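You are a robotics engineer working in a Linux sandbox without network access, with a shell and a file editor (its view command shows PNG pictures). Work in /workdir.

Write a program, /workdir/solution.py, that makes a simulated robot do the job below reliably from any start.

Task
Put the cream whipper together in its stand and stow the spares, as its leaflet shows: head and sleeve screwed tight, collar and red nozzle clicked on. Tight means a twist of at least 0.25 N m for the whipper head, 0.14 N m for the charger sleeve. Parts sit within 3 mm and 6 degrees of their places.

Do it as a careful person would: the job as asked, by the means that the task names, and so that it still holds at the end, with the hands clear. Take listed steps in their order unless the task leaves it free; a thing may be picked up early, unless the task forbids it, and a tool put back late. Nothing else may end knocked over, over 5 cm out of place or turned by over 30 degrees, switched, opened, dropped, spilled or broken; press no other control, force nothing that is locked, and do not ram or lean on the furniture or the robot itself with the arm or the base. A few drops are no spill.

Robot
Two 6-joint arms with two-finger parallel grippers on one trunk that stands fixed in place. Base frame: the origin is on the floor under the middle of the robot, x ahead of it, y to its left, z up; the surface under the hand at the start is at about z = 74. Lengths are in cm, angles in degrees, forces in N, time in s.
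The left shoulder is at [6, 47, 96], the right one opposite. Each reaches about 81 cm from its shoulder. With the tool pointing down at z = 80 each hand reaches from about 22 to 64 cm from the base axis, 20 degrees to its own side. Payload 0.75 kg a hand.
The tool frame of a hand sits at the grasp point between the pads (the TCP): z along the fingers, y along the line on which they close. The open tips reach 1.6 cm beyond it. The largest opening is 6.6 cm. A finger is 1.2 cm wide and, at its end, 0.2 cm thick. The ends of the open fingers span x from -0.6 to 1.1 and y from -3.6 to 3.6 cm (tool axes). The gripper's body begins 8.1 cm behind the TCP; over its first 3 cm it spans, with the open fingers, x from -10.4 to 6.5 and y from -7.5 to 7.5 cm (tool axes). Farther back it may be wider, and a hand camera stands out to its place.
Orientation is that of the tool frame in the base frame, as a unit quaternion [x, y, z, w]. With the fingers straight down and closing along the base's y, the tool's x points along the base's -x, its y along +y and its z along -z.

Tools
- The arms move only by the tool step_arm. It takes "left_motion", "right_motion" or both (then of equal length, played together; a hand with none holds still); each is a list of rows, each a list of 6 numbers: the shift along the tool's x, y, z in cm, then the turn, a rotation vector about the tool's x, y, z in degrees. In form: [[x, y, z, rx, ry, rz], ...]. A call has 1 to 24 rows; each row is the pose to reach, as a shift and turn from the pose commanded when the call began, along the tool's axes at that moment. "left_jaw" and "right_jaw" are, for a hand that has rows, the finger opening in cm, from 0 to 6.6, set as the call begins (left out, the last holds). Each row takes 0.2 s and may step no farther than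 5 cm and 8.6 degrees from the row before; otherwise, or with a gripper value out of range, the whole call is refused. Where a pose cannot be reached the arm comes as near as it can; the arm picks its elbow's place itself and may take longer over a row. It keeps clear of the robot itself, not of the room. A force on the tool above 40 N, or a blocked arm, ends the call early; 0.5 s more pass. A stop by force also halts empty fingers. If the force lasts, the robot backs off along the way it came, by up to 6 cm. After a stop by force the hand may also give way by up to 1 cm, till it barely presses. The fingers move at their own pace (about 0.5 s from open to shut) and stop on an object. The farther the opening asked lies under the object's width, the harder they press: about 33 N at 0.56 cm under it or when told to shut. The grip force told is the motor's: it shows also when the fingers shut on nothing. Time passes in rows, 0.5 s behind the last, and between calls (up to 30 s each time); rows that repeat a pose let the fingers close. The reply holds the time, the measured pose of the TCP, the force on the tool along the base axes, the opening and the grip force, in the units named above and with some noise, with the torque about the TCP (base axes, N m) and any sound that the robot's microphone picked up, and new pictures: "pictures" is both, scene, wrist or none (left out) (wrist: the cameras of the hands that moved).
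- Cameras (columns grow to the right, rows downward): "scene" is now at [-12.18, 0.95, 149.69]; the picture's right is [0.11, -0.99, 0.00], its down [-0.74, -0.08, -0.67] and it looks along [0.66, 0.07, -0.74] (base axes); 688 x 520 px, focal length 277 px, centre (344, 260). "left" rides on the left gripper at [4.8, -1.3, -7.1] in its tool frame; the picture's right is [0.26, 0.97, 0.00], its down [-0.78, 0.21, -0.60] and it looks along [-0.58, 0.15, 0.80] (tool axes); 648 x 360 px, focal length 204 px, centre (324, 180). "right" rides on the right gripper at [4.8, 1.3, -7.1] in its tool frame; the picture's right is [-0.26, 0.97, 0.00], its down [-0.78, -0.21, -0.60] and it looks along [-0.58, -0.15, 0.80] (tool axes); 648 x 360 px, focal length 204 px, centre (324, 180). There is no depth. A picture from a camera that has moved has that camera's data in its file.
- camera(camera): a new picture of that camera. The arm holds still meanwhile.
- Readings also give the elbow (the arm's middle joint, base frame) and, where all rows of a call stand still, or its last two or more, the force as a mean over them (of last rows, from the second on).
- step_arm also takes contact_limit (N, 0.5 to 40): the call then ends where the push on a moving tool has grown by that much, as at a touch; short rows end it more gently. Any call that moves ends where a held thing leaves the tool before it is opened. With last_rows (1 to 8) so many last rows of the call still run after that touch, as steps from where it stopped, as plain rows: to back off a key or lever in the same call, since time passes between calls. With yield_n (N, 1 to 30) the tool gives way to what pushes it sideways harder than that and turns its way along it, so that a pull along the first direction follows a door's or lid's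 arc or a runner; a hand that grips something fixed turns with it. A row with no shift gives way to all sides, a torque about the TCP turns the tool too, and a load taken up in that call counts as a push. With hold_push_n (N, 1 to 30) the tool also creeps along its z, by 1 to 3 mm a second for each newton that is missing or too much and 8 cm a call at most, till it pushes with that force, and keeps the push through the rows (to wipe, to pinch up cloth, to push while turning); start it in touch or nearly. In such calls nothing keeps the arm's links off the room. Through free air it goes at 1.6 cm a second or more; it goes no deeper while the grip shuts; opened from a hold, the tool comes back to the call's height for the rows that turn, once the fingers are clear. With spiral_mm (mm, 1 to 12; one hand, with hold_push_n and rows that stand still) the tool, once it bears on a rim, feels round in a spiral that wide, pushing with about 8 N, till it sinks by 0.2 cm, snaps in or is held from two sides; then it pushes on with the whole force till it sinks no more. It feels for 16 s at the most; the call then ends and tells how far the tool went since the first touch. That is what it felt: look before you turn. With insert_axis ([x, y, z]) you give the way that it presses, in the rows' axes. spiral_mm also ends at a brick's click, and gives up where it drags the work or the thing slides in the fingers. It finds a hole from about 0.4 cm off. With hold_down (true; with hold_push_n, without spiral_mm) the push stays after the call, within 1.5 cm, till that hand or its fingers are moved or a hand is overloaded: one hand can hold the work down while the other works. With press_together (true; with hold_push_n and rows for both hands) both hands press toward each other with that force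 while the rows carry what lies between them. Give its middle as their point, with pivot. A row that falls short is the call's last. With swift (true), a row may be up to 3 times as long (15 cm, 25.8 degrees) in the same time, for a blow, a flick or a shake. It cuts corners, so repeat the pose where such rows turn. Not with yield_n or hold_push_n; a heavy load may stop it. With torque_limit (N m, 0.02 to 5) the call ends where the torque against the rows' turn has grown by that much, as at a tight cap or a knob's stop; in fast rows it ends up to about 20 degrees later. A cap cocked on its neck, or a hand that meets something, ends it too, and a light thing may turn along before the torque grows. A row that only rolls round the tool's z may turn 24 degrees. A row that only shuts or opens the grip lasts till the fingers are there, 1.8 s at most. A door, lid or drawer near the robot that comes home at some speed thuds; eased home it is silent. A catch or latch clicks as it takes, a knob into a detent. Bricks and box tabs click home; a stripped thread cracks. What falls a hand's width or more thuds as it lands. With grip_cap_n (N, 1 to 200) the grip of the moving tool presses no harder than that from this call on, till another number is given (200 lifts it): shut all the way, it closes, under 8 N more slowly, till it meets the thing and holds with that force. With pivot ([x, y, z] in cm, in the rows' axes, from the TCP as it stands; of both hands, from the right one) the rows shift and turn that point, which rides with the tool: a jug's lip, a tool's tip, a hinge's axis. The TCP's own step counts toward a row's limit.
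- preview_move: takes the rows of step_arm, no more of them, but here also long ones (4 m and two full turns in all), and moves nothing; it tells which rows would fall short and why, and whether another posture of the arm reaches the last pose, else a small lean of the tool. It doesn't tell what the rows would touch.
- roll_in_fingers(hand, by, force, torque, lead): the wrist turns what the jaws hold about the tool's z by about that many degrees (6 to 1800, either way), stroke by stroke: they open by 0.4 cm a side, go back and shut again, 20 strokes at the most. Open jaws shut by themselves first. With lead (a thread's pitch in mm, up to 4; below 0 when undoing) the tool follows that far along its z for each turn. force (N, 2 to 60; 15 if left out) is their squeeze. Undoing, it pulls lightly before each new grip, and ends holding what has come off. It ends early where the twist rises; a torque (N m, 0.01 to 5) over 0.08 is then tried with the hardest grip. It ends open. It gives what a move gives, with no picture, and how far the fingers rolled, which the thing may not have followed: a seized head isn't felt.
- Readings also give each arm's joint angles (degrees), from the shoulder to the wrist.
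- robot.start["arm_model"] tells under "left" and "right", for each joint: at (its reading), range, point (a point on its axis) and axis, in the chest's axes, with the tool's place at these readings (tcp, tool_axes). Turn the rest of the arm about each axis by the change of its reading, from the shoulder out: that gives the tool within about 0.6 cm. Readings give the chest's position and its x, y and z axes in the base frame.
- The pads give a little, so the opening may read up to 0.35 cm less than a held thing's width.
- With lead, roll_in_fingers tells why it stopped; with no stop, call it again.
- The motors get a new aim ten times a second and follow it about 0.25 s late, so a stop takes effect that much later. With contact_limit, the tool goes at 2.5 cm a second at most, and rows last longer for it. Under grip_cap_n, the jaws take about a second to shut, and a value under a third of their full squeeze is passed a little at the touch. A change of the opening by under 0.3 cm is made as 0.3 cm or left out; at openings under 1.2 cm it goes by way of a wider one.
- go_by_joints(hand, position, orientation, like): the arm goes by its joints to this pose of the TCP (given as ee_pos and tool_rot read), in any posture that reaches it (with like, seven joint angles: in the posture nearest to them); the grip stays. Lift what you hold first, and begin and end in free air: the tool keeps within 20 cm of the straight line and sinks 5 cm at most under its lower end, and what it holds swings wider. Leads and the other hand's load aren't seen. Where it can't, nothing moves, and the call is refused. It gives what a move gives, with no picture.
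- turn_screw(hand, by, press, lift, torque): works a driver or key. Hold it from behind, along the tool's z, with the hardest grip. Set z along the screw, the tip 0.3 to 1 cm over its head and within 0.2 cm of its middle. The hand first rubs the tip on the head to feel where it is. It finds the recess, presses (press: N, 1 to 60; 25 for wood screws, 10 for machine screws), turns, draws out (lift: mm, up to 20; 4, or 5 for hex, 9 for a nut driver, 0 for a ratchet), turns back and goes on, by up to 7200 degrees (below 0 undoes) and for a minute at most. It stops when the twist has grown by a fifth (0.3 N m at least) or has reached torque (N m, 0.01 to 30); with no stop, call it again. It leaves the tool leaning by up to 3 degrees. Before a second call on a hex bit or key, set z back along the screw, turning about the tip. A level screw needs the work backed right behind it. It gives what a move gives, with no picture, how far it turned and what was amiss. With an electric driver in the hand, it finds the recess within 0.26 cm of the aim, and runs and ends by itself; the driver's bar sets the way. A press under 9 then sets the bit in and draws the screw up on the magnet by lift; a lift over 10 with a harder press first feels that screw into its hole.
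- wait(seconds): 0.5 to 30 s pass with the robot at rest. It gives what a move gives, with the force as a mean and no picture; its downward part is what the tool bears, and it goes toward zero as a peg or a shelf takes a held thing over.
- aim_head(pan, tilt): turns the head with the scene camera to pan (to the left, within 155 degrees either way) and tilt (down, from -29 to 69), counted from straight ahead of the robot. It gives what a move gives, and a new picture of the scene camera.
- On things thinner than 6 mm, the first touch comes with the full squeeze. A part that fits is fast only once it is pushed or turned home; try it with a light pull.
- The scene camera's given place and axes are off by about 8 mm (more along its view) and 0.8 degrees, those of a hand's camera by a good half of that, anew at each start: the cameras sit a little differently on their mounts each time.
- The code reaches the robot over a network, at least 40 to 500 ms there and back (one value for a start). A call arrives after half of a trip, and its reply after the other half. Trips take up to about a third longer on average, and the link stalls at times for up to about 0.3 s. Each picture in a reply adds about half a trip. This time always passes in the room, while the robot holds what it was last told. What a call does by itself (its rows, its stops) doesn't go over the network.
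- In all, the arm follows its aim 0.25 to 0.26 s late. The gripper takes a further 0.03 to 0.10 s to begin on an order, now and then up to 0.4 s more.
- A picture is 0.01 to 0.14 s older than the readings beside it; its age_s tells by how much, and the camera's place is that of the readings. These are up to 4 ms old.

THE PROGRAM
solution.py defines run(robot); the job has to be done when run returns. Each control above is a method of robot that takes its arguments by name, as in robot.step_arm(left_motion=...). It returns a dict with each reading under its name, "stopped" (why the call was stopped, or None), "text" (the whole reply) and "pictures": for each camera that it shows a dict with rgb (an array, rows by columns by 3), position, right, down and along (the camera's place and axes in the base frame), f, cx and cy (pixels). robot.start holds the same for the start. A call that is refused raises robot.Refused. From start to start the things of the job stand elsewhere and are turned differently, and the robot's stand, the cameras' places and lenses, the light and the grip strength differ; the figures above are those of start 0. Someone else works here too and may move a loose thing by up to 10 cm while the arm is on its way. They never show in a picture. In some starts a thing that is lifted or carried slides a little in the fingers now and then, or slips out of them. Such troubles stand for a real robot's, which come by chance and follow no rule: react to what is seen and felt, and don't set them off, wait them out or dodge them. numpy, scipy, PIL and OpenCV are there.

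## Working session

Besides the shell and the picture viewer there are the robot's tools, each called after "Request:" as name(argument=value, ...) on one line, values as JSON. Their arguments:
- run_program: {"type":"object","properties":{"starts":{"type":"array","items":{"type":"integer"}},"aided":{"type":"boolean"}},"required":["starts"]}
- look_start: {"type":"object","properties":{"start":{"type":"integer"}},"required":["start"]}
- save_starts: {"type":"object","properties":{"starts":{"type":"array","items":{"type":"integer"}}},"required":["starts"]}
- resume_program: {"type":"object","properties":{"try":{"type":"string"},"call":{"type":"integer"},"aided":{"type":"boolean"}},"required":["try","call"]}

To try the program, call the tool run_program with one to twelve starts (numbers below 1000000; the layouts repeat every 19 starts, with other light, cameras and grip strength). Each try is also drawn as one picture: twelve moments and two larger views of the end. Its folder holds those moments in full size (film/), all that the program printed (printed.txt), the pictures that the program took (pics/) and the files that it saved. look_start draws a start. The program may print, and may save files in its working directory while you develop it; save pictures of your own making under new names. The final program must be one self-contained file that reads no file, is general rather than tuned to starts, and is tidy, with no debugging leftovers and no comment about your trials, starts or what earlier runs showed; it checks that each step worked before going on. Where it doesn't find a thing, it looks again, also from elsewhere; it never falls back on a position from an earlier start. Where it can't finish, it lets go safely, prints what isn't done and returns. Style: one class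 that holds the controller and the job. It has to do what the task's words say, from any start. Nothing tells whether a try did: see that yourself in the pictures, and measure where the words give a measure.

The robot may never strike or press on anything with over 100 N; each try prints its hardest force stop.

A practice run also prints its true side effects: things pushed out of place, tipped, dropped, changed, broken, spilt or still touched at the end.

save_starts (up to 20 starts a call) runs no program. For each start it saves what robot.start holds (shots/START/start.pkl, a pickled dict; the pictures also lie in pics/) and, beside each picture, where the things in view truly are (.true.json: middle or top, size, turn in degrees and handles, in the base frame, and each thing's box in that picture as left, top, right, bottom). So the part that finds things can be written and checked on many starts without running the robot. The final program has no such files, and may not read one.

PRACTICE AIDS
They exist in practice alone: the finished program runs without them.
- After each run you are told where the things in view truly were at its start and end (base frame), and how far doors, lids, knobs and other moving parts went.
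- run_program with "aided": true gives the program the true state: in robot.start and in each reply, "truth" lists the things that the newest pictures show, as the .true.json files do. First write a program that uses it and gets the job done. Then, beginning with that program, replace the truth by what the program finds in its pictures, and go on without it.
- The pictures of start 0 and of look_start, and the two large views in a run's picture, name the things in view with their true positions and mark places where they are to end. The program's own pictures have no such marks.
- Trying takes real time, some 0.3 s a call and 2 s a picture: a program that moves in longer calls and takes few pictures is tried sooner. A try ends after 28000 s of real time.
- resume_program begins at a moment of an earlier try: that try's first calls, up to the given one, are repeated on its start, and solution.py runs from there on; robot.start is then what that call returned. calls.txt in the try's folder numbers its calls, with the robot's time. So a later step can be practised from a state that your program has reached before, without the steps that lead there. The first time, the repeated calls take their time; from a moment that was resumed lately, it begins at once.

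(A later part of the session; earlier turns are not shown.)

```bash
cd /workdir/dev && cat src/30_calib* src/40_vision*
```

```text
    # ------------------------------------------------------------ pictures and calibration
    def camera_pose(self, view, errors=None):
        """Where a hand's picture was truly taken, given the errors of its arm."""
        errors = view.arm.errors if errors is None else errors
        return compose(self.tool(view.arm, view.q, errors), self.mount_pose(view.arm, errors[..., 6:12]))

    @staticmethod
    def mount_pose(arm, errors):
        place, rotation = MOUNTS[arm.name]
        return place + errors[..., :3], turn(errors[..., 3:]) @ turn(rotation)

    def look(self, arm=None):
        """A new picture from a hand's camera, or from the head's."""
        name = arm.name if arm else "scene"
        picture = self.call("camera", camera=name)["pictures"][name]
        axes = Rotation.from_matrix(np.column_stack([picture[key] for key in ("right", "down", "along")]))
        view = Record(arm=arm, rgb=np.ascontiguousarray(picture["rgb"]), f=picture["f"],
                      centre=np.array([picture["cx"], picture["cy"]]) - 0.5,
                      pose=(np.array(picture["position"]), axes.as_matrix()), q=arm and arm.q,
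                      robot=[(each, each.q, each.opening) for each in self.arms])
        if arm:
            view.pose = self.camera_pose(view)
        return view

    def finger_outline(self, arm, view, mount):
        """Pixels along the open fingers' outline, and the normals toward its bright side."""
        eye = Record(pose=self.mount_pose(arm, mount), f=view.f, centre=view.centre)
        pixels, normals = [], []
        for side, (start, end, bright, count) in product((-1, 1), FINGER_EDGES):
            pixels.append(project(eye, (np.linspace(start, end, count) + Y * WIDE / 2) * [1, side, 1]))
            along = unit(pixels[-1][-1] - pixels[-1][0])
            normals.append(np.tile(side * bright * along[::-1] * [-1, 1], (count, 1)))
        return np.vstack(pixels), np.vstack(normals)

    def calibrate_mount(self, arm, views):
        """Finds how a camera sits on its hand from the outline of the fingers, which all its pictures share."""
        stack = np.sort([view.rgb.max(2) for view in views], axis=0)
        image = cv2.GaussianBlur(stack[len(views) // 3:].mean(0).astype(np.float32), (0, 0), 0.8)
        for reach in (30, 20, 10, 5, 3, 3):
            pixels, normals = self.finger_outline(arm, views[0], arm.mount)
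            steps = np.arange(-reach - 1, reach + 1.1, 0.5)
            values = sample(image, pixels[:, None] + normals[:, None] * steps[:, None])
            rise = values[:, 4:] - values[:, :-4]
            miss = steps[2] + 0.5 * peak(rise, (rise / (values[:, :-4] + (20 if reach > 5 else 1e4))).argmax(1))
            good = (rise.max(1) > 15) & (np.abs(pixels - views[0].centre) < views[0].centre - 3).all(1)
            slope = np.stack([((self.finger_outline(arm, views[0], arm.mount + 0.01 * step)[0] - pixels)
                               * normals).sum(1) / 0.01 for step in np.eye(6)], 1)
            change, prior = np.zeros(6), np.repeat([1.0, 0.5], 3) * reach / 3
            for scale in (1, 0.5, 0.25, 0.15):
                weight = good / (1 + ((miss - slope @ change) / (scale * reach)) ** 2)
                change = np.linalg.solve((slope.T * weight) @ slope + np.diag(prior),
                                         slope.T @ (weight * miss) - prior * arm.mount)
            arm.mount = arm.mount + change
        if np.median(np.abs(miss)) > 0.8:
            raise RuntimeError(f"the {arm.name} camera doesn't show its fingers as expected")

    def open_pixels(self, view):
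        """Where in a picture the robot itself doesn't stand in the way."""
        mask = np.ones(view.rgb.shape[:2], np.uint8)
        for arm, q, opening in view.robot:
            place, rotation = self.tool(arm, q)
            for side, piece in product((-1, 1), FINGER_PIECES):
                corners = [(0.35 + way * half, side * (opening / 2 + out), z)
                           for z, out, half in piece for way in (-1, 1)]
                corners = (place + np.array(corners) @ rotation.T - view.pose[0]) @ view.pose[1]
                if corners[:, 2].max() > 0.5:
                    pixels = corners[:, :2] / np.maximum(corners[:, 2:], 0.2) * view.f + view.centre
                    cv2.fillConvexPoly(mask, cv2.convexHull(np.round(pixels).astype(np.int32)), 0)
            if arm is not view.arm:
                centres, radii = self.arm_balls(arm, q, np.array(BODY_BALLS))
                for centre, radius in zip(centres[0], radii):
                    if (centre - view.pose[0]) @ view.pose[1][:, 2] > radius + 1:
                        rim = about(unit(centre - view.pose[0]), np.arange(0, 360, 30)) @ unit(
                            np.cross(centre - view.pose[0], view.pose[1][:, 1]))
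                        cv2.fillConvexPoly(mask, project(view, centre + radius * rim).astype(np.int32), 0)
        return cv2.erode(mask, np.ones((5, 5), np.uint8))

    def landmarks(self, views):
        """Spots that show in several pictures: their rough places, and rows (view, spot, u, v, size)."""
        finder = cv2.SIFT_create(900, contrastThreshold=0.018, enable_precise_upscale=True)
        spots = []
        for view in views:
            mask = cv2.erode(self.open_pixels(view), np.ones((7, 7), np.uint8))
            keys, looks = finder.detectAndCompute(cv2.cvtColor(view.rgb, cv2.COLOR_RGB2GRAY), mask)
            spots.append(Record(marks=np.array([(*key.pt, key.size) for key in keys]),
                                looks=np.sqrt(looks / looks.sum(1, keepdims=True))) if len(keys) > 12 else None)
        links = []
        for i, j in product(range(len(views)), repeat=2):
            if i <= j or not spots[i] or not spots[j]:
                continue
            unlike = np.sqrt(np.maximum(2 - 2 * spots[i].looks @ spots[j].looks.T, 0))
            best, two = unlike.argmin(1), np.partition(unlike, 1, axis=1)
            kept = np.flatnonzero((two[:, 0] < 0.82 * two[:, 1]) & (unlike.argmin(0)[best] == np.arange(len(best))))
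            a, b = spots[i].marks[kept, :2], spots[j].marks[best[kept], :2]
            plane = unit(np.cross(views[j].pose[0] - views[i].pose[0], rays(views[i], a)))
            near = np.abs((plane * rays(views[j], b)).sum(1)) < 0.2
            if near.sum() < 12:
                continue
            agree = cv2.findEssentialMat((a[near] - views[i].centre) / views[i].f,
                                         (b[near] - views[j].centre) / views[j].f,
                                         np.eye(3), cv2.RANSAC, 0.99, 0.006, 200)[1]
            if agree is not None and agree.sum() >= 11:
                links += [(two[k, 0], (i, k), (j, best[k])) for k in kept[near][agree[:, 0] > 0]]
        track_of = {}
        for _, a, b in sorted(links):
            first, second = track_of.setdefault(a, dict([a])), track_of.setdefault(b, dict([b]))
            if not set(first) & set(second):
                first.update(second)
                track_of.update({member: first for member in second.items()})
        places, rows = [], []
        for track in {id(track): track for track in track_of.values()}.values():
            eyes = np.array([views[i].pose[0] for i in track])
            sights = np.array([rays(views[i], spots[i].marks[k, :2]) for i, k in track.items()])
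            across = np.eye(3) - sights[:, :, None] * sights[:, None]
            if len(track) < 3 or np.linalg.eigvalsh(across.mean(0))[0] < 0.01:
                continue
            place = np.linalg.solve(across.sum(0), np.einsum("nij,nj->i", across, eyes))
            if angle_between(place - eyes, sights).max() < 12:
                rows += [(i, len(places), *spots[i].marks[k]) for i, k in track.items()]
                places.append(place)
        return np.array(places), np.array(rows)

    def calibrate(self, views):
        for arm in self.arms:
            self.calibrate_mount(arm, [view for view in views if view.arm is arm])
            arm.errors[6:12] = arm.mount
        for view in views:
            view.pose = self.camera_pose(view)
        places, rows = self.landmarks(views)
        if len(places) < 60:
            raise RuntimeError("too few landmarks to calibrate the arms")
        return self.adjust(views, places, np.full(places.shape, 30.0), rows)

    def adjust(self, views, first_places, doubts, rows):
        """Finds the joints' offsets by making all pictures agree on the landmarks.  Returns the sure ones."""
        places = first_places.copy()
        seen_in, spot = rows[:, 0].astype(int), rows[:, 1].astype(int)
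        # Unknowns: the errors of each arm, and a little play in each picture.
        expected = np.concatenate([np.pad(arm.mount, 6) for arm in self.arms] + [np.zeros(6 * len(views))])
        spread = np.concatenate([ERROR_SPREAD] * 2 + [np.repeat([0.015, 0.04], 3)] * len(views))
        errors = expected.copy()
        for sweep in range(16):
            miss, by_place = np.zeros((len(rows), 2)), np.zeros((len(rows), 2, 3))
            normal, pull = np.diag(spread ** -2.0), (expected - errors) / spread ** 2
            coupling = np.zeros((len(places), len(errors), 3))
            stray = np.zeros(len(rows))
            for i, view in enumerate(views):
                own, here = np.r_[18 * (view.arm.side > 0) + np.arange(18), 36 + 6 * i + np.arange(6)], seen_in == i
                trials = errors[own] + np.vstack([np.zeros(len(own)), 1e-3 * np.eye(len(own))])
                eye, axes = compose(self.camera_pose(view, trials[:, :-6]), (trials[:, -6:-3], turn(trials[:, -3:])))
                pixels = project(Record(pose=(eye[:, None], axes), f=view.f, centre=view.centre), places[spot[here]])
                view.pose = eye[0], axes[0]
                blur = 0.25 + 0.04 * rows[here, 4]
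                stray[here] = norm(rows[here, 2:4] - pixels[0]) / blur
                weight = 1 / blur / np.hypot(1, stray[here] / max(1.5, 40 * 0.6 ** sweep))
                miss[here] = (rows[here, 2:4] - pixels[0]) * weight[:, None]
                moved = project(view, places[spot[here]] + 1e-3 * np.eye(3)[:, None])
                by_place[here] = np.moveaxis(moved - pixels[0], 0, 2) * 1e3 * weight[:, None, None]
                by_error = np.moveaxis(pixels[1:] - pixels[0], 0, 2) * 1e3 * weight[:, None, None]
                normal[np.ix_(own, own)] += np.einsum("nki,nkj->ij", by_error, by_error)
                pull[own] += np.einsum("nki,nk->i", by_error, miss[here])
                coupling[np.ix_(spot[here], own)] += np.swapaxes(by_error, 1, 2) @ by_place[here]
            firmness, place_pull = np.eye(3) / doubts[:, None] ** 2, (first_places - places) / doubts ** 2
            np.add.at(firmness, spot, np.swapaxes(by_place, 1, 2) @ by_place)
            np.add.at(place_pull, spot, np.einsum("nki,nk->ni", by_place, miss))
            give = np.linalg.inv(firmness)
            passed = coupling @ give
            change = np.linalg.solve(normal - np.tensordot(passed, coupling, ([0, 2], [0, 2])),
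                                     pull - np.einsum("nij,nj->i", passed, place_pull))
            places += np.clip(np.einsum("nij,nj->ni", give, place_pull - change @ coupling), -10, 10)
            errors += change
        if np.median(stray) > 2:
            raise RuntimeError("the pictures don't agree on where the arms are")
        self.arms[0].errors, self.arms[1].errors = errors[:18], errors[18:36]
        return places[(np.bincount(spot, stray < 2.5) >= 3) & (np.trace(give, axis1=1, axis2=2) < 0.2)]

    def survey(self):
        """Pictures of the whole table from both hands."""
        views = []
        for arm in self.arms:
            for posture in SURVEY[arm.name]:
                self.travel(arm, posture)
                self.call("wait", seconds=0.5)
                views.append(self.look(arm))
        return views

    # ------------------------------------------------------------ fitting shapes to pictures
    @staticmethod
    def hidden_by(thing, points, eye):
        """Which points a thing hides from an eye."""
        start = (points - thing.pose[0]) @ thing.pose[1]
        way = unit(eye - points) @ thing.pose[1]
        hidden = np.zeros(len(points), bool)
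        if thing.shape.plate:
            ahead = (thing.shape.plate[2] - start[:, 2]) / np.maximum(way[:, 2], 1e-6)
            hidden = (ahead > 0.1) & (np.abs(start + ahead[:, None] * way) < thing.shape.plate)[:, :2].all(1)
        for piece in thing.shape.pieces:
            offset = piece.at + Z * (piece.z[0] + piece.z[-1]) / 2 - start
            nearest = np.clip((offset * way).sum(1), 0, norm(eye - points))
            depth = piece.bound ** 2 - norm(offset - nearest[:, None] * way) ** 2
            near = (depth > 0) & ~hidden
            if near.any():
                half = np.sqrt(depth[near])
                steps = np.geomspace(np.maximum(nearest[near] - half, 0.1), nearest[near] + half + 0.1, 16)
                passed = start[near] - piece.at + steps[..., None] * way[near]
                hidden[near] = (norm(passed[..., :2]) < np.interp(passed[..., 2], piece.z, piece.r) - 0.02).any(0)
        return hidden

    def contour(self, thing, eye, streaks=False):
        """Points and tangents along the edges of a thing that show from an eye, or also along its streaks of light."""
        shape, (place, rotation) = thing.shape, thing.pose
        local = (eye - place) @ rotation
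        facing = np.einsum("nkj,nj->nk", shape.rims[:, 2:], local - shape.rims[:, 0]) > 0
        sharp = (shape.rims[:, 2] * shape.rims[:, 3]).sum(1) < 0.5
        edges = [shape.rims[np.where(sharp, facing.any(1), facing[:, 0] != facing[:, 1]), :2]]
        sight = local - shape.flanks[:, :3]
        radius, outward, upward = shape.flanks[:, 3:].T[..., None]
        grazing = (radius - upward / outward * sight[:, 2:]) / np.maximum(norm(sight[:, :2]), 1e-6)[:, None]
        toward = unit(sight * [1, 1, 0])
        for side in (-1, 1, -0.5, 0.5, -0.2, 0.2) if streaks else (-1, 1):
            angle = side * np.arccos(np.clip(grazing, -1, 1))
            out = np.cos(angle) * toward + np.sin(angle) * toward[:, [1, 0, 2]] * [-1, 1, 0]
            edges.append(np.stack([shape.flanks[:, :3] + radius * out, outward * Z - upward * out],
                                  1)[np.abs(grazing[:, 0]) < 0.95])
        edges = np.concatenate(edges) @ rotation.T
        edges = edges[~self.hidden_by(thing, place + edges[:, 0], eye)]
        return place + edges[:, 0], edges[:, 1]

    def prepare(self, view):
        """Adds to a picture its slopes of tone, the run of its edges, and where the robot isn't in the way."""
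        tone = cv2.GaussianBlur(view.rgb.astype(np.float32), (0, 0), 0.7)
        level = cv2.blur(tone.mean(2), (15, 15))[..., None] + 30
        view.slopes = [cv2.Scharr(tone, -1, *way, scale=1 / 32) / level for way in ((1, 0), (0, 1))]
        uu, vv, uv = (cv2.GaussianBlur(np.einsum("ijk,ijk->ij", view.slopes[a], view.slopes[b]) / 3, (0, 0), 0.6)
                      for a, b in ((0, 0), (1, 1), (0, 1)))
        shading = cv2.morphologyEx(uu + vv, cv2.MORPH_OPEN, np.ones((5, 5), np.uint8))
        view.open, view.covered = np.pad(self.open_pixels(view)[2:-2, 2:-2], 2), False
        energy = uu + vv + np.clip(1.5 * shading, 0, 6 * FAINT ** 2) + FAINT ** 2 / 2 + 2 * np.quantile(uu + vv, 0.3)
        view.grain = np.dstack([uu - vv, 2 * uv, energy]) * (view.open / energy)[..., None]
        return view

    def shows(self, view, points, but=()):
        """Which points nothing hides in a picture."""
        shown = self.in_sight(view, project(view, points))
        for thing in self.things:
            if shown.any() and not any(thing is exempt for exempt in but):
                shown[shown] = ~self.hidden_by(thing, points[shown], view.pose[0])
        return shown

    def edges_in(self, view, thing, hidden_too=False, streaks=False):
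        """A thing's edges in a picture: points, pixels and normals."""
        points, tangents = self.contour(thing, view.pose[0], streaks)
        shown = slice(None) if hidden_too else self.shows(view, points, [thing])
        pixels = project(view, points[shown])
        along = project(view, points[shown] + 0.01 * tangents[shown]) - pixels
        return points[shown], pixels, unit(along[:, ::-1] * [-1, 1])

    @staticmethod
    def crossings(view, pixels, normals, reach):
        """Where along each normal a picture has edges that run the right way, and how clear each is."""
        steps = np.arange(-reach, reach + 0.1, 0.75)
        du, dv = (sample(slope, pixels[:, None] + normals[:, None] * steps[:, None]) for slope in view.slopes)
        nu, nv = normals.T[..., None, None]
        across, along = np.mean((du * nu + dv * nv) ** 2, 2), np.mean((du * nv - dv * nu) ** 2, 2)
        height = np.sqrt(across)
        before, at, after = height[:, :-2], height[:, 1:-1], height[:, 2:]
        places = steps[1:-1] + 0.375 * (before - after) / np.minimum(before - 2 * at + after, -1e-9)
        clear = across / (cv2.dilate(across, np.ones((1, 9), np.uint8)) + 6 * along + FAINT ** 2)
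        is_peak = (at > before) & (at >= after)
        return np.where(is_peak, places, 0), np.where(is_peak, clear[:, 1:-1], 0)

    def fit(self, thing, views, spread, reach=3.0, play=0.5, axes=np.eye(3)):
        """Moves a thing until its edges lie on those in the pictures.  Returns the share that does.

        spread tells how far it may be off: shifts along, and turns about, the axes."""
        spread = np.concatenate([np.maximum(spread, 1e-4), np.full(2 * len(views), play)])
        moved, matched = np.zeros(len(spread)), np.zeros(1)
        for blurs in ((reach, reach, 0.7 * reach), (0.7 * reach, 0.5 * reach, 1.0, 1.0), (0.8, 0.7, 0.7, 0.7)):
            middle, slopes, places, weights = self.middle(thing), [], [], []
            for i, view in enumerate(views):
                points, pixels, normals = self.edges_in(view, thing)
                if len(points) < 4:
                    continue
                by_shift = ((project(view, points + 1e-3 * np.eye(3)[:, None]) - pixels) * normals).sum(2).T * 1e3
                slope = np.zeros((len(points), len(spread)))
                slope[:, :6] = np.hstack([by_shift @ axes, np.radians(np.cross(points - middle, by_shift)) @ axes])
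                slope[:, 6 + 2 * i:8 + 2 * i] = normals
                found = self.crossings(view, pixels + moved[6 + 2 * i:8 + 2 * i], normals, 2 * blurs[0] + 3)
                for kept, new in zip((slopes, places, weights), (slope, *found)):
                    kept.append(new)
            if not slopes:
                return 0.0
            slope, places, weights = np.vstack(slopes), np.vstack(places), np.vstack(weights)
            change = np.zeros(len(spread))
            for blur in blurs:
                odds = weights * np.exp(-0.5 * ((places - (slope @ change)[:, None]) / blur) ** 2)
                matched = odds.max(1)
                odds /= (odds.sum(1, keepdims=True) + 0.25) * (2 * blur) ** 2
                firmness = (slope.T * odds.sum(1)) @ slope + np.diag(spread ** -2.0)
                change = np.linalg.solve(firmness, slope.T @ (odds * places).sum(1) - moved / spread ** 2)
            moved += change
            thing.pose = compose((middle + axes @ change[:3], turn(axes @ change[3:6])),
                                 (thing.pose[0] - middle, thing.pose[1]))
        thing.doubt = np.sqrt(np.diag(np.linalg.inv(firmness))[:6])
        thing.play = moved[6:].reshape(-1, 2)
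        return matched.mean()
```

```bash
cd /workdir/dev && cat src/45_find*
```

```text
    # ------------------------------------------------------------ finding things
    def match(self, thing, views, shifts):
        """How well the run of the pictures' edges suits a thing, for each of some shifts."""
        total, count = np.zeros(len(shifts)), np.full(len(shifts), 3.0 * len(views) + 10)
        wide = norm(shifts).max() > 2.5
        for view in views:
            if wide and not self.in_sight(view, project(view, self.middle(thing) + shifts[::7])).any():
                continue
            points, _, normals = self.edges_in(view, thing, wide or view.covered, thing.kind == "collar")
            stride = 1 + len(points) // (32 if wide and not thing.shape.knobs else 70)
            (nu, nv), points = normals[::stride].T, points[::stride]
            if len(points):
                local = sum(np.float32(part @ view.pose[1]) for part in (points - view.pose[0], shifts[:, None]))
                grain = sample(view.grain, local[..., :2] * (view.f / np.maximum(local[..., 2:], 0.01))
                               + np.float32(view.centre)).reshape(len(shifts), -1)
                total += grain @ np.float32([nu ** 2 - nv ** 2, 2 * nu * nv, 0 * nu]).T.ravel()
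                count += np.sqrt(grain[:, 2::3].sum(1) * len(points))
        return total / count

    def best_of(self, thing, views, poses, shifts, toll=0.01):
        """Puts a thing at the pose and shift that suit the pictures best."""
        found = []
        for thing.pose in poses:
            scores = self.match(thing, views, shifts) - toll * norm(shifts)
            found.append((scores.max(), (thing.pose[0] + shifts[scores.argmax()], thing.pose[1])))
        score, thing.pose = max(found, key=lambda each: each[0])
        return score

    @staticmethod
    def in_sight(view, pixels):
        return sample(view.open, pixels) > 0

    def chart(self, view, ground):
        """Adds to a picture where it shows each spot of the ground, and in what tint against the bare table."""
        view.ground, sight = np.float32(project(view, ground).clip(-9, 9999)), view.pose[0] - ground
        view.shown = self.in_sight(view, view.ground) & (sight[..., 2] > 0.45 * norm(sight))
        for thing in self.things:
            if thing.kind == "leaflet":
                view.shown[view.shown.copy()] = ~self.hidden_by(thing, ground[view.shown], view.pose[0])
        view.tints = np.log(sample(view.rgb, view.ground) + np.float32(8)) @ TINT_AXES
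        table = view.shown & (np.abs(ground - [42, 5, TABLE]) < [18, 40, 1]).all(-1)
        view.tints -= np.median(view.tints[table if table.sum() > 0.2 * view.shown.sum() else view.shown], 0)

    def overview(self, views):
        """The table from above: the tint that most pictures show, and how near an edge is in every one of them."""
        tints, edges = [], []
        for view in views:
            edge, clear = (cv2.GaussianBlur(cv2.remap(each, view.ground, None, cv2.INTER_LINEAR), (0, 0), 2.5)
                           for each in (np.hypot(view.grain[..., 0], view.grain[..., 1]), np.float32(view.open)))
            shown = view.shown & (clear > 0.6)
            tints.append(np.where(shown[..., None], view.tints, 9))
            edges.append(np.where(shown, edge / (clear + 0.01), 9))
        count, edge = np.sum(np.less(edges, 9), 0), np.minimum(np.min(edges, 0), 0.8)
        tint = np.take_along_axis(np.sort(np.stack(tints, -1)), count[..., None, None] // 2, -1)[..., 0]
        bare = cv2.erode(np.uint8((edge < 0.25) & (norm(tint / [0.5, 0.12, 0.15]) < 1)), np.ones((7, 7), np.uint8))
        table = cv2.morphologyEx(np.pad(bare, 50), cv2.MORPH_CLOSE, np.ones((95, 95), np.uint8))[50:-50, 50:-50]
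        return Record(views=views, tint=tint, edge=edge, bare=bare, trust=np.minimum(count / 3, 1) ** 2, table=table)

    @staticmethod
    def likeness(kind, overview):
        wanted = KINDS[kind].tint
        return overview.trust / (1 + norm((overview.tint - wanted) / ([0.35, 0.15, 0.15] + 0.3 * norm(wanted[1:]))) ** 4)

    def floor_under(self, spots):
        """The height of the table, or of a plate on it."""
        floor = np.full(spots.shape[:-1], TABLE)
        for thing in self.things:
            if thing.kind in ("block", "stand"):
                over = (np.abs((spots - thing.pose[0]) @ thing.pose[1]) < thing.shape.plate)[..., :2].all(-1)
                floor = np.where(over, thing.pose[0][2] + thing.shape.plate[2], floor)
        return floor

    @staticmethod
    def resting(shape, spot, tilt, yaw):
        """The pose of a shape that rests on a spot, its middle over it."""
        rotation = about(Z, yaw) @ about(Y, tilt)
        return spot - rotation[:, 2] * [1, 1, 0] * shape.height / 2 - Z * (shape.rims[:, 0] @ rotation[2]).min(), rotation

    def hunches(self, kind, overview):
        """Patches of spots at which something of a kind's tint stands, the likeliest first."""
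        radius = KINDS[kind].shape.pieces[0].r.max()
        edged = np.clip(overview.edge / 0.2 - 0.3 if radius > 2 else overview.edge * overview.table / 0.2 - 1, 0, 1)
        looks = cv2.blur(self.likeness(kind, overview) * edged, [int(1.6 * radius / CELL) | 1] * 2)
        likely = looks > max(0.2 * looks.max(), 0.03)
        spots, looks = GROUND[likely], looks[likely]
        spots[:, 2] = self.floor_under(spots)
        for thing in self.things:
            free = self.distance_to(thing, spots + [[0.9 * Z], [1.7 * Z]]).min(0) > 0.6 * min(radius, 1.2)
            spots, looks = spots[free], looks[free]
        patch = (spots // 10) @ [100, 1, 0]
        return [spots[patch == each] for each in sorted(set(patch), key=lambda each: -looks[patch == each].max())]

    @staticmethod
    def yaws(shape, tilt, step):
        """Yaws between which a shape's ends move by about a step."""
        return [0] if not shape.knobs and tilt % 180 == 0 else np.arange(0, 360, min(57 * step / shape.bound, 30))

    def examine(self, kind, views, spots, step=0.8):
        """The thing of a kind that best suits the pictures at one of some spots, whichever way it rests."""
        shape, centre, choices = KINDS[kind].shape, spots.mean(0), []
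        for tilt in KINDS[kind].rests:
            thing = Record(kind=kind, shape=shape, host=None)
            poses = [self.resting(shape, centre, tilt, yaw) for yaw in self.yaws(shape, tilt, step)]
            thing.score = self.best_of(thing, views, poses, spots - centre, 0)
            if thing.score > 0.15:
                self.fit(thing, views, [0.3, 0.3, 0.08, 0, 0, 10], reach=2)
                thing.score = self.match(thing, views, np.zeros((1, 3)))[0]
            thing.score -= 0.06 * (tilt != KINDS[kind].rests[0])
            choices.append(thing)
        return max(choices, key=lambda thing: thing.score)

    def find_leaflets(self, scene, views):
        """The leaflets lean back in a row behind the things, where the head's camera shows them whole."""
        for y in (10, -58):
            leaflet = Record(kind="leaflet", shape=LEAFLET, host=None)
            poses = [self.resting(LEAFLET, np.array([67, y, TABLE]), -60, yaw) for yaw in np.arange(-9, 10, 1.5)]
            if self.best_of(leaflet, [scene], poses, disc(24, 0.3) * [0.6, 1, 1], 0) > 0.25:
                self.best_of(leaflet, views, [(leaflet.pose[0], pose[1]) for pose in poses], disc(7, 0.3))
                self.fit(leaflet, views, [1, 1, 0.2, 0, 1, 2])
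                self.things.append(leaflet)

    def find_plate(self, kind, overview):
        """The stand or the block: an oblong of its tint with other tints around, either way round."""
        shape, looks, found = KINDS[kind].shape, self.likeness(kind, overview), []
        patch = GROUND[:141, :141] - GROUND[70, 70]
        for yaw in range(0, 180, 5):
            outside = (np.abs(patch @ about(Z, yaw)) - shape.plate)[..., :2].max(-1)
            inside, around = outside < 0, np.abs(outside - 1.2) < 0.8
            score = cv2.filter2D(looks, -1, inside / inside.sum() - around / around.sum())
            found.append((score.max(), yaw, GROUND.reshape(-1, 3)[score.argmax()] - 0.9 * Z))
        _, yaw, spot = max(found)
        thing = Record(kind=kind, shape=shape, host=None)
        poses = [self.resting(shape, spot, 0, yaw + way + off) for way in (0, 180) for off in range(-6, 7, 2)]
        self.best_of(thing, overview.views, poses, disc(1.8, 0.15))
        thing.score = self.fit(thing, overview.views, [0.5, 0.5, 0.5, 0, 0, 3])
        return thing

    @staticmethod
    def cover(thing, views):
        """Blots a thing's turned pieces out of the pictures, so that their edges aren't taken for another's."""
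        corners = (thing.pose[0] + thing.shape.corners @ thing.pose[1].T).reshape(len(thing.shape.solids), -1, 3)
        for view, (solid, points) in product(views, zip(thing.shape.solids, corners)):
            view.covered = True
            if solid[-1] and ((points - view.pose[0]) @ view.pose[1][:, 2]).min() > 0.5:
                outline = cv2.convexHull(project(view, points).round().astype(np.int32))
                for image in (view.open, view.grain):
                    cv2.fillConvexPoly(image, outline, 0)
                    cv2.polylines(image, [outline], True, 0, 2 if thing.shape.plate else 4)

    def find(self, kinds, views):
        """Finds one more thing for each of these kinds in some pictures, the clearest first.  Returns those found."""
        for view in views:
            self.chart(view, GROUND + Z * (self.floor_under(GROUND)[..., None] - TABLE))
        for thing in self.things[1:]:
            self.cover(thing, views)
        found, wanted, tried = [], list(kinds), {}
        for share in (0.75, 0.5):
            for kind in list(wanted):
                overview = self.overview(views)
                if KINDS[kind].shape.plate:
                    choices = [self.find_plate(kind, overview)]
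                else:
                    patches = {(kind, *spots[0] // 10): spots for spots in self.hunches(kind, overview)}
                    tried.update({key: self.examine(kind, views, patches[key]) for key in patches.keys() - tried})
                    choices = [tried[key] for key in patches]
                thing = max(choices, key=lambda each: each.score, default=None)
                if thing and thing.score > share * KINDS[kind].score:
                    thing.choices = choices
                    found.append(thing)
                    wanted.remove(kind)
                    self.things.append(thing)
                    self.cover(thing, views)
                    tried = {key: each for key, each in tried.items() if norm(each.pose[0] - thing.pose[0]) > 8}
        return found

    def vantage(self, arm, thing, target, distance, taken):
        """The posture from which a hand's camera best shows a spot on a thing, from a new side."""
        eye, axes = self.mount_pose(arm, arm.errors[6:12])
        sight = axes @ unit(np.array([0, -0.55 if arm.held else -0.3, 1]))
        distances = distance * np.array([1, 1.25, 1.6, 2.1, 2.8])[:, None]
        sights = ATTITUDES @ sight
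        eyes = target - distances[..., None] * sights
        q = self.joints_for(arm, (eyes - ATTITUDES @ eye, ATTITUDES))
        cost = (2 * np.log(distances) + np.abs(angle_between(sights, -Z) - 42) / 40
                + np.abs(q - arm.q).max(-1) / 200 + np.where(self.leeway(q) > 3, 0, np.inf)
                + sum(np.maximum(60 - angle_between(sights, target - view.pose[0]), 0) / 35 for view in taken))
        order = np.argsort(cost, axis=None)[:np.isfinite(cost).sum()]
        q, eyes = q.reshape(-1, 6)[order], eyes.reshape(-1, 3)[order]
        for first in range(0, len(order), 60):
            batch = slice(first, first + 60)
            free = self.clearance(arm, q[batch]) > 2
            for other in self.things:
                if other is not thing and other is not arm.held:
                    free &= ~self.hidden_by(other, target + unit(eyes[batch] - target), eyes[batch])
            if free.any():
                return q[batch][free.argmax()]
        raise RuntimeError(f"the {arm.name} camera can't get a clear view")

    def glance(self, arm):
        return self.prepare(self.look(arm))

    def close_ups(self, arm, thing, target, count=2, distance=None):
        views = []
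        for _ in range(count):
            self.travel(arm, self.vantage(arm, thing, target, distance or 10.5 + 1.3 * min(thing.shape.bound, 5), views))
            views.append(self.glance(arm))
        return views

    def take_stock(self):
        """Calibrates the arms and finds all things, keeping high above them meanwhile."""
        self.unknown = [Record(shape=UNSEEN, pose=(TABLE * Z, np.eye(3)))]
        self.call("aim_head", pan=-3, tilt=50)
        views = self.survey()
        self.calibrate(views)
        self.park(self.arms[1])
        self.find_leaflets(self.glance(None), [self.prepare(view) for view in views])
        plates = self.find(["block", "stand"], views)
        drop = np.mean([thing.pose[0][2] - TABLE for thing in plates] or [0])
        for arm in self.arms:
            arm.errors[14] -= drop
        for each in views + self.things[1:]:
            each.pose = each.pose[0] - drop * Z, each.pose[1]
        self.find([name for name, kind in KINDS.items() if not kind.shape.plate for _ in range(kind.count)], views)
        for name in ("stand", *GRIPS):
            while sum(thing.kind == name for thing in self.things) < KINDS[name].count:
                self.search(name)
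        self.unknown = []

    def nearest_arm(self, place):
        return min(self.arms, key=lambda arm: norm(arm.shoulder - place))

    def forget(self, thing, place):
        """Drops a thing from those that are known, and notes where to look for it first."""
        self.things = [each for each in self.things if each is not thing]
        self.last_seen[thing.kind] = np.array([*place[:2], TABLE])

    def search(self, kind):
        """Looks for a thing from several sides: where it was seen last, then ever farther off."""
        spots = np.array(list(product((31, 47, 63), range(-32, 50, 15), [TABLE])))
        spots = spots[np.all([self.distance_to(thing, spots + 2 * Z) > 0 for thing in self.things
                              if thing.kind in ("deck", "leaflet")], 0)]
        if kind in self.last_seen:
            spots = [self.last_seen[kind], *spots[norm(spots - self.last_seen[kind]).argsort()]]
        unknown = self.unknown
        blanket = shape_of(extra=[(50, 0, 0, KINDS[kind].shape.height, 35, 70, 0)])
        try:
            for spot in spots:
                arm = self.nearest_arm(spot)
                self.set_jaw(arm, WIDE)
                self.unknown = unknown + [Record(shape=blanket, pose=(TABLE * Z, np.eye(3)))]
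                for thing in self.find([kind], self.close_ups(arm, None, spot + 2 * Z, 4, 22)):
                    return thing
        finally:
            self.unknown = unknown
        raise LookupError(f"the {kind} is nowhere to be seen")

    def riders(self, host):
        """All that is mounted on a thing, from the bottom up."""
        return [each for thing in self.things if thing.host is host for each in (thing, *self.riders(thing))]

    def refit(self, thing, views, reach):
        """Corrects a thing's pose by some pictures, and with it all that it bears.  Tells whether they show it."""
        before, riders = thing.pose, self.riders(thing)
        yaws = [yaw for yaw in self.yaws(thing.shape, round(angle_between(thing.pose[1][:, 2], Z), -1), 0.4)
                if min(yaw, 360 - yaw) * thing.shape.bound < 80 * reach]
        score = self.best_of(thing, views, [(before[0], about(Z, yaw) @ before[1]) for yaw in yaws], disc(reach, 0.08))
        self.fit(thing, views, [0.2, 0.2, 0.1, 0, 0, 5 * (len(yaws) > 1)])
        if max(score, self.match(thing, views, np.zeros((1, 3)))[0]) < 0.45 * KINDS[thing.kind].score:
            thing.pose = before
            return False
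        for rider in riders:
            rider.pose = compose(thing.pose, compose(inverse(before), rider.pose))
        return True

    def inspect(self, arm, part):
        """Measures how a loose part lies, from close by.  Returns the pictures."""
        self.set_jaw(arm, WIDE)
        views = self.close_ups(arm, part, self.middle(part))
        spots = self.middle(part) + disc(1.2, 0.1)
        spots[:, 2] = self.floor_under(self.middle(part))
        self.forget(part, self.middle(part))
        found = self.examine(part.kind, views, spots, 0.3)
        if found.score < 0.5 * KINDS[part.kind].score:
            raise RuntimeError(f"the {part.kind} isn't where it was")
        part.pose = found.pose
        self.things.append(part)
        return views

    def inspect_seat(self, arm, step):
        """Measures where the host of a step stands, from close by.  Returns the pictures."""
        self.set_jaw(arm, WIDE)
        host = self.named(step.host)
        views = self.close_ups(arm, host, self.seat(step)[0] + step.rim * Z)
        if self.refit(host, views, 1.5):
            return views
        stand = self.named("stand")
        riders = self.riders(stand)
        for thing in (*riders, stand):
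            self.forget(thing, thing.pose[0])
        moved = self.search("stand")
        for rider in riders:
            rider.pose = compose(moved.pose, compose(inverse(stand.pose), rider.pose))
        self.things[-1], stand.pose = stand, moved.pose
        self.things += riders
        raise RuntimeError(f"the {step.host} wasn't where it had been")

    def named(self, kind):
        return next(thing for thing in self.things if thing.kind == kind)

    def seat(self, step):
        return compose(self.named(step.host).pose, (step.seat, np.eye(3)))[0], np.eye(3)
```

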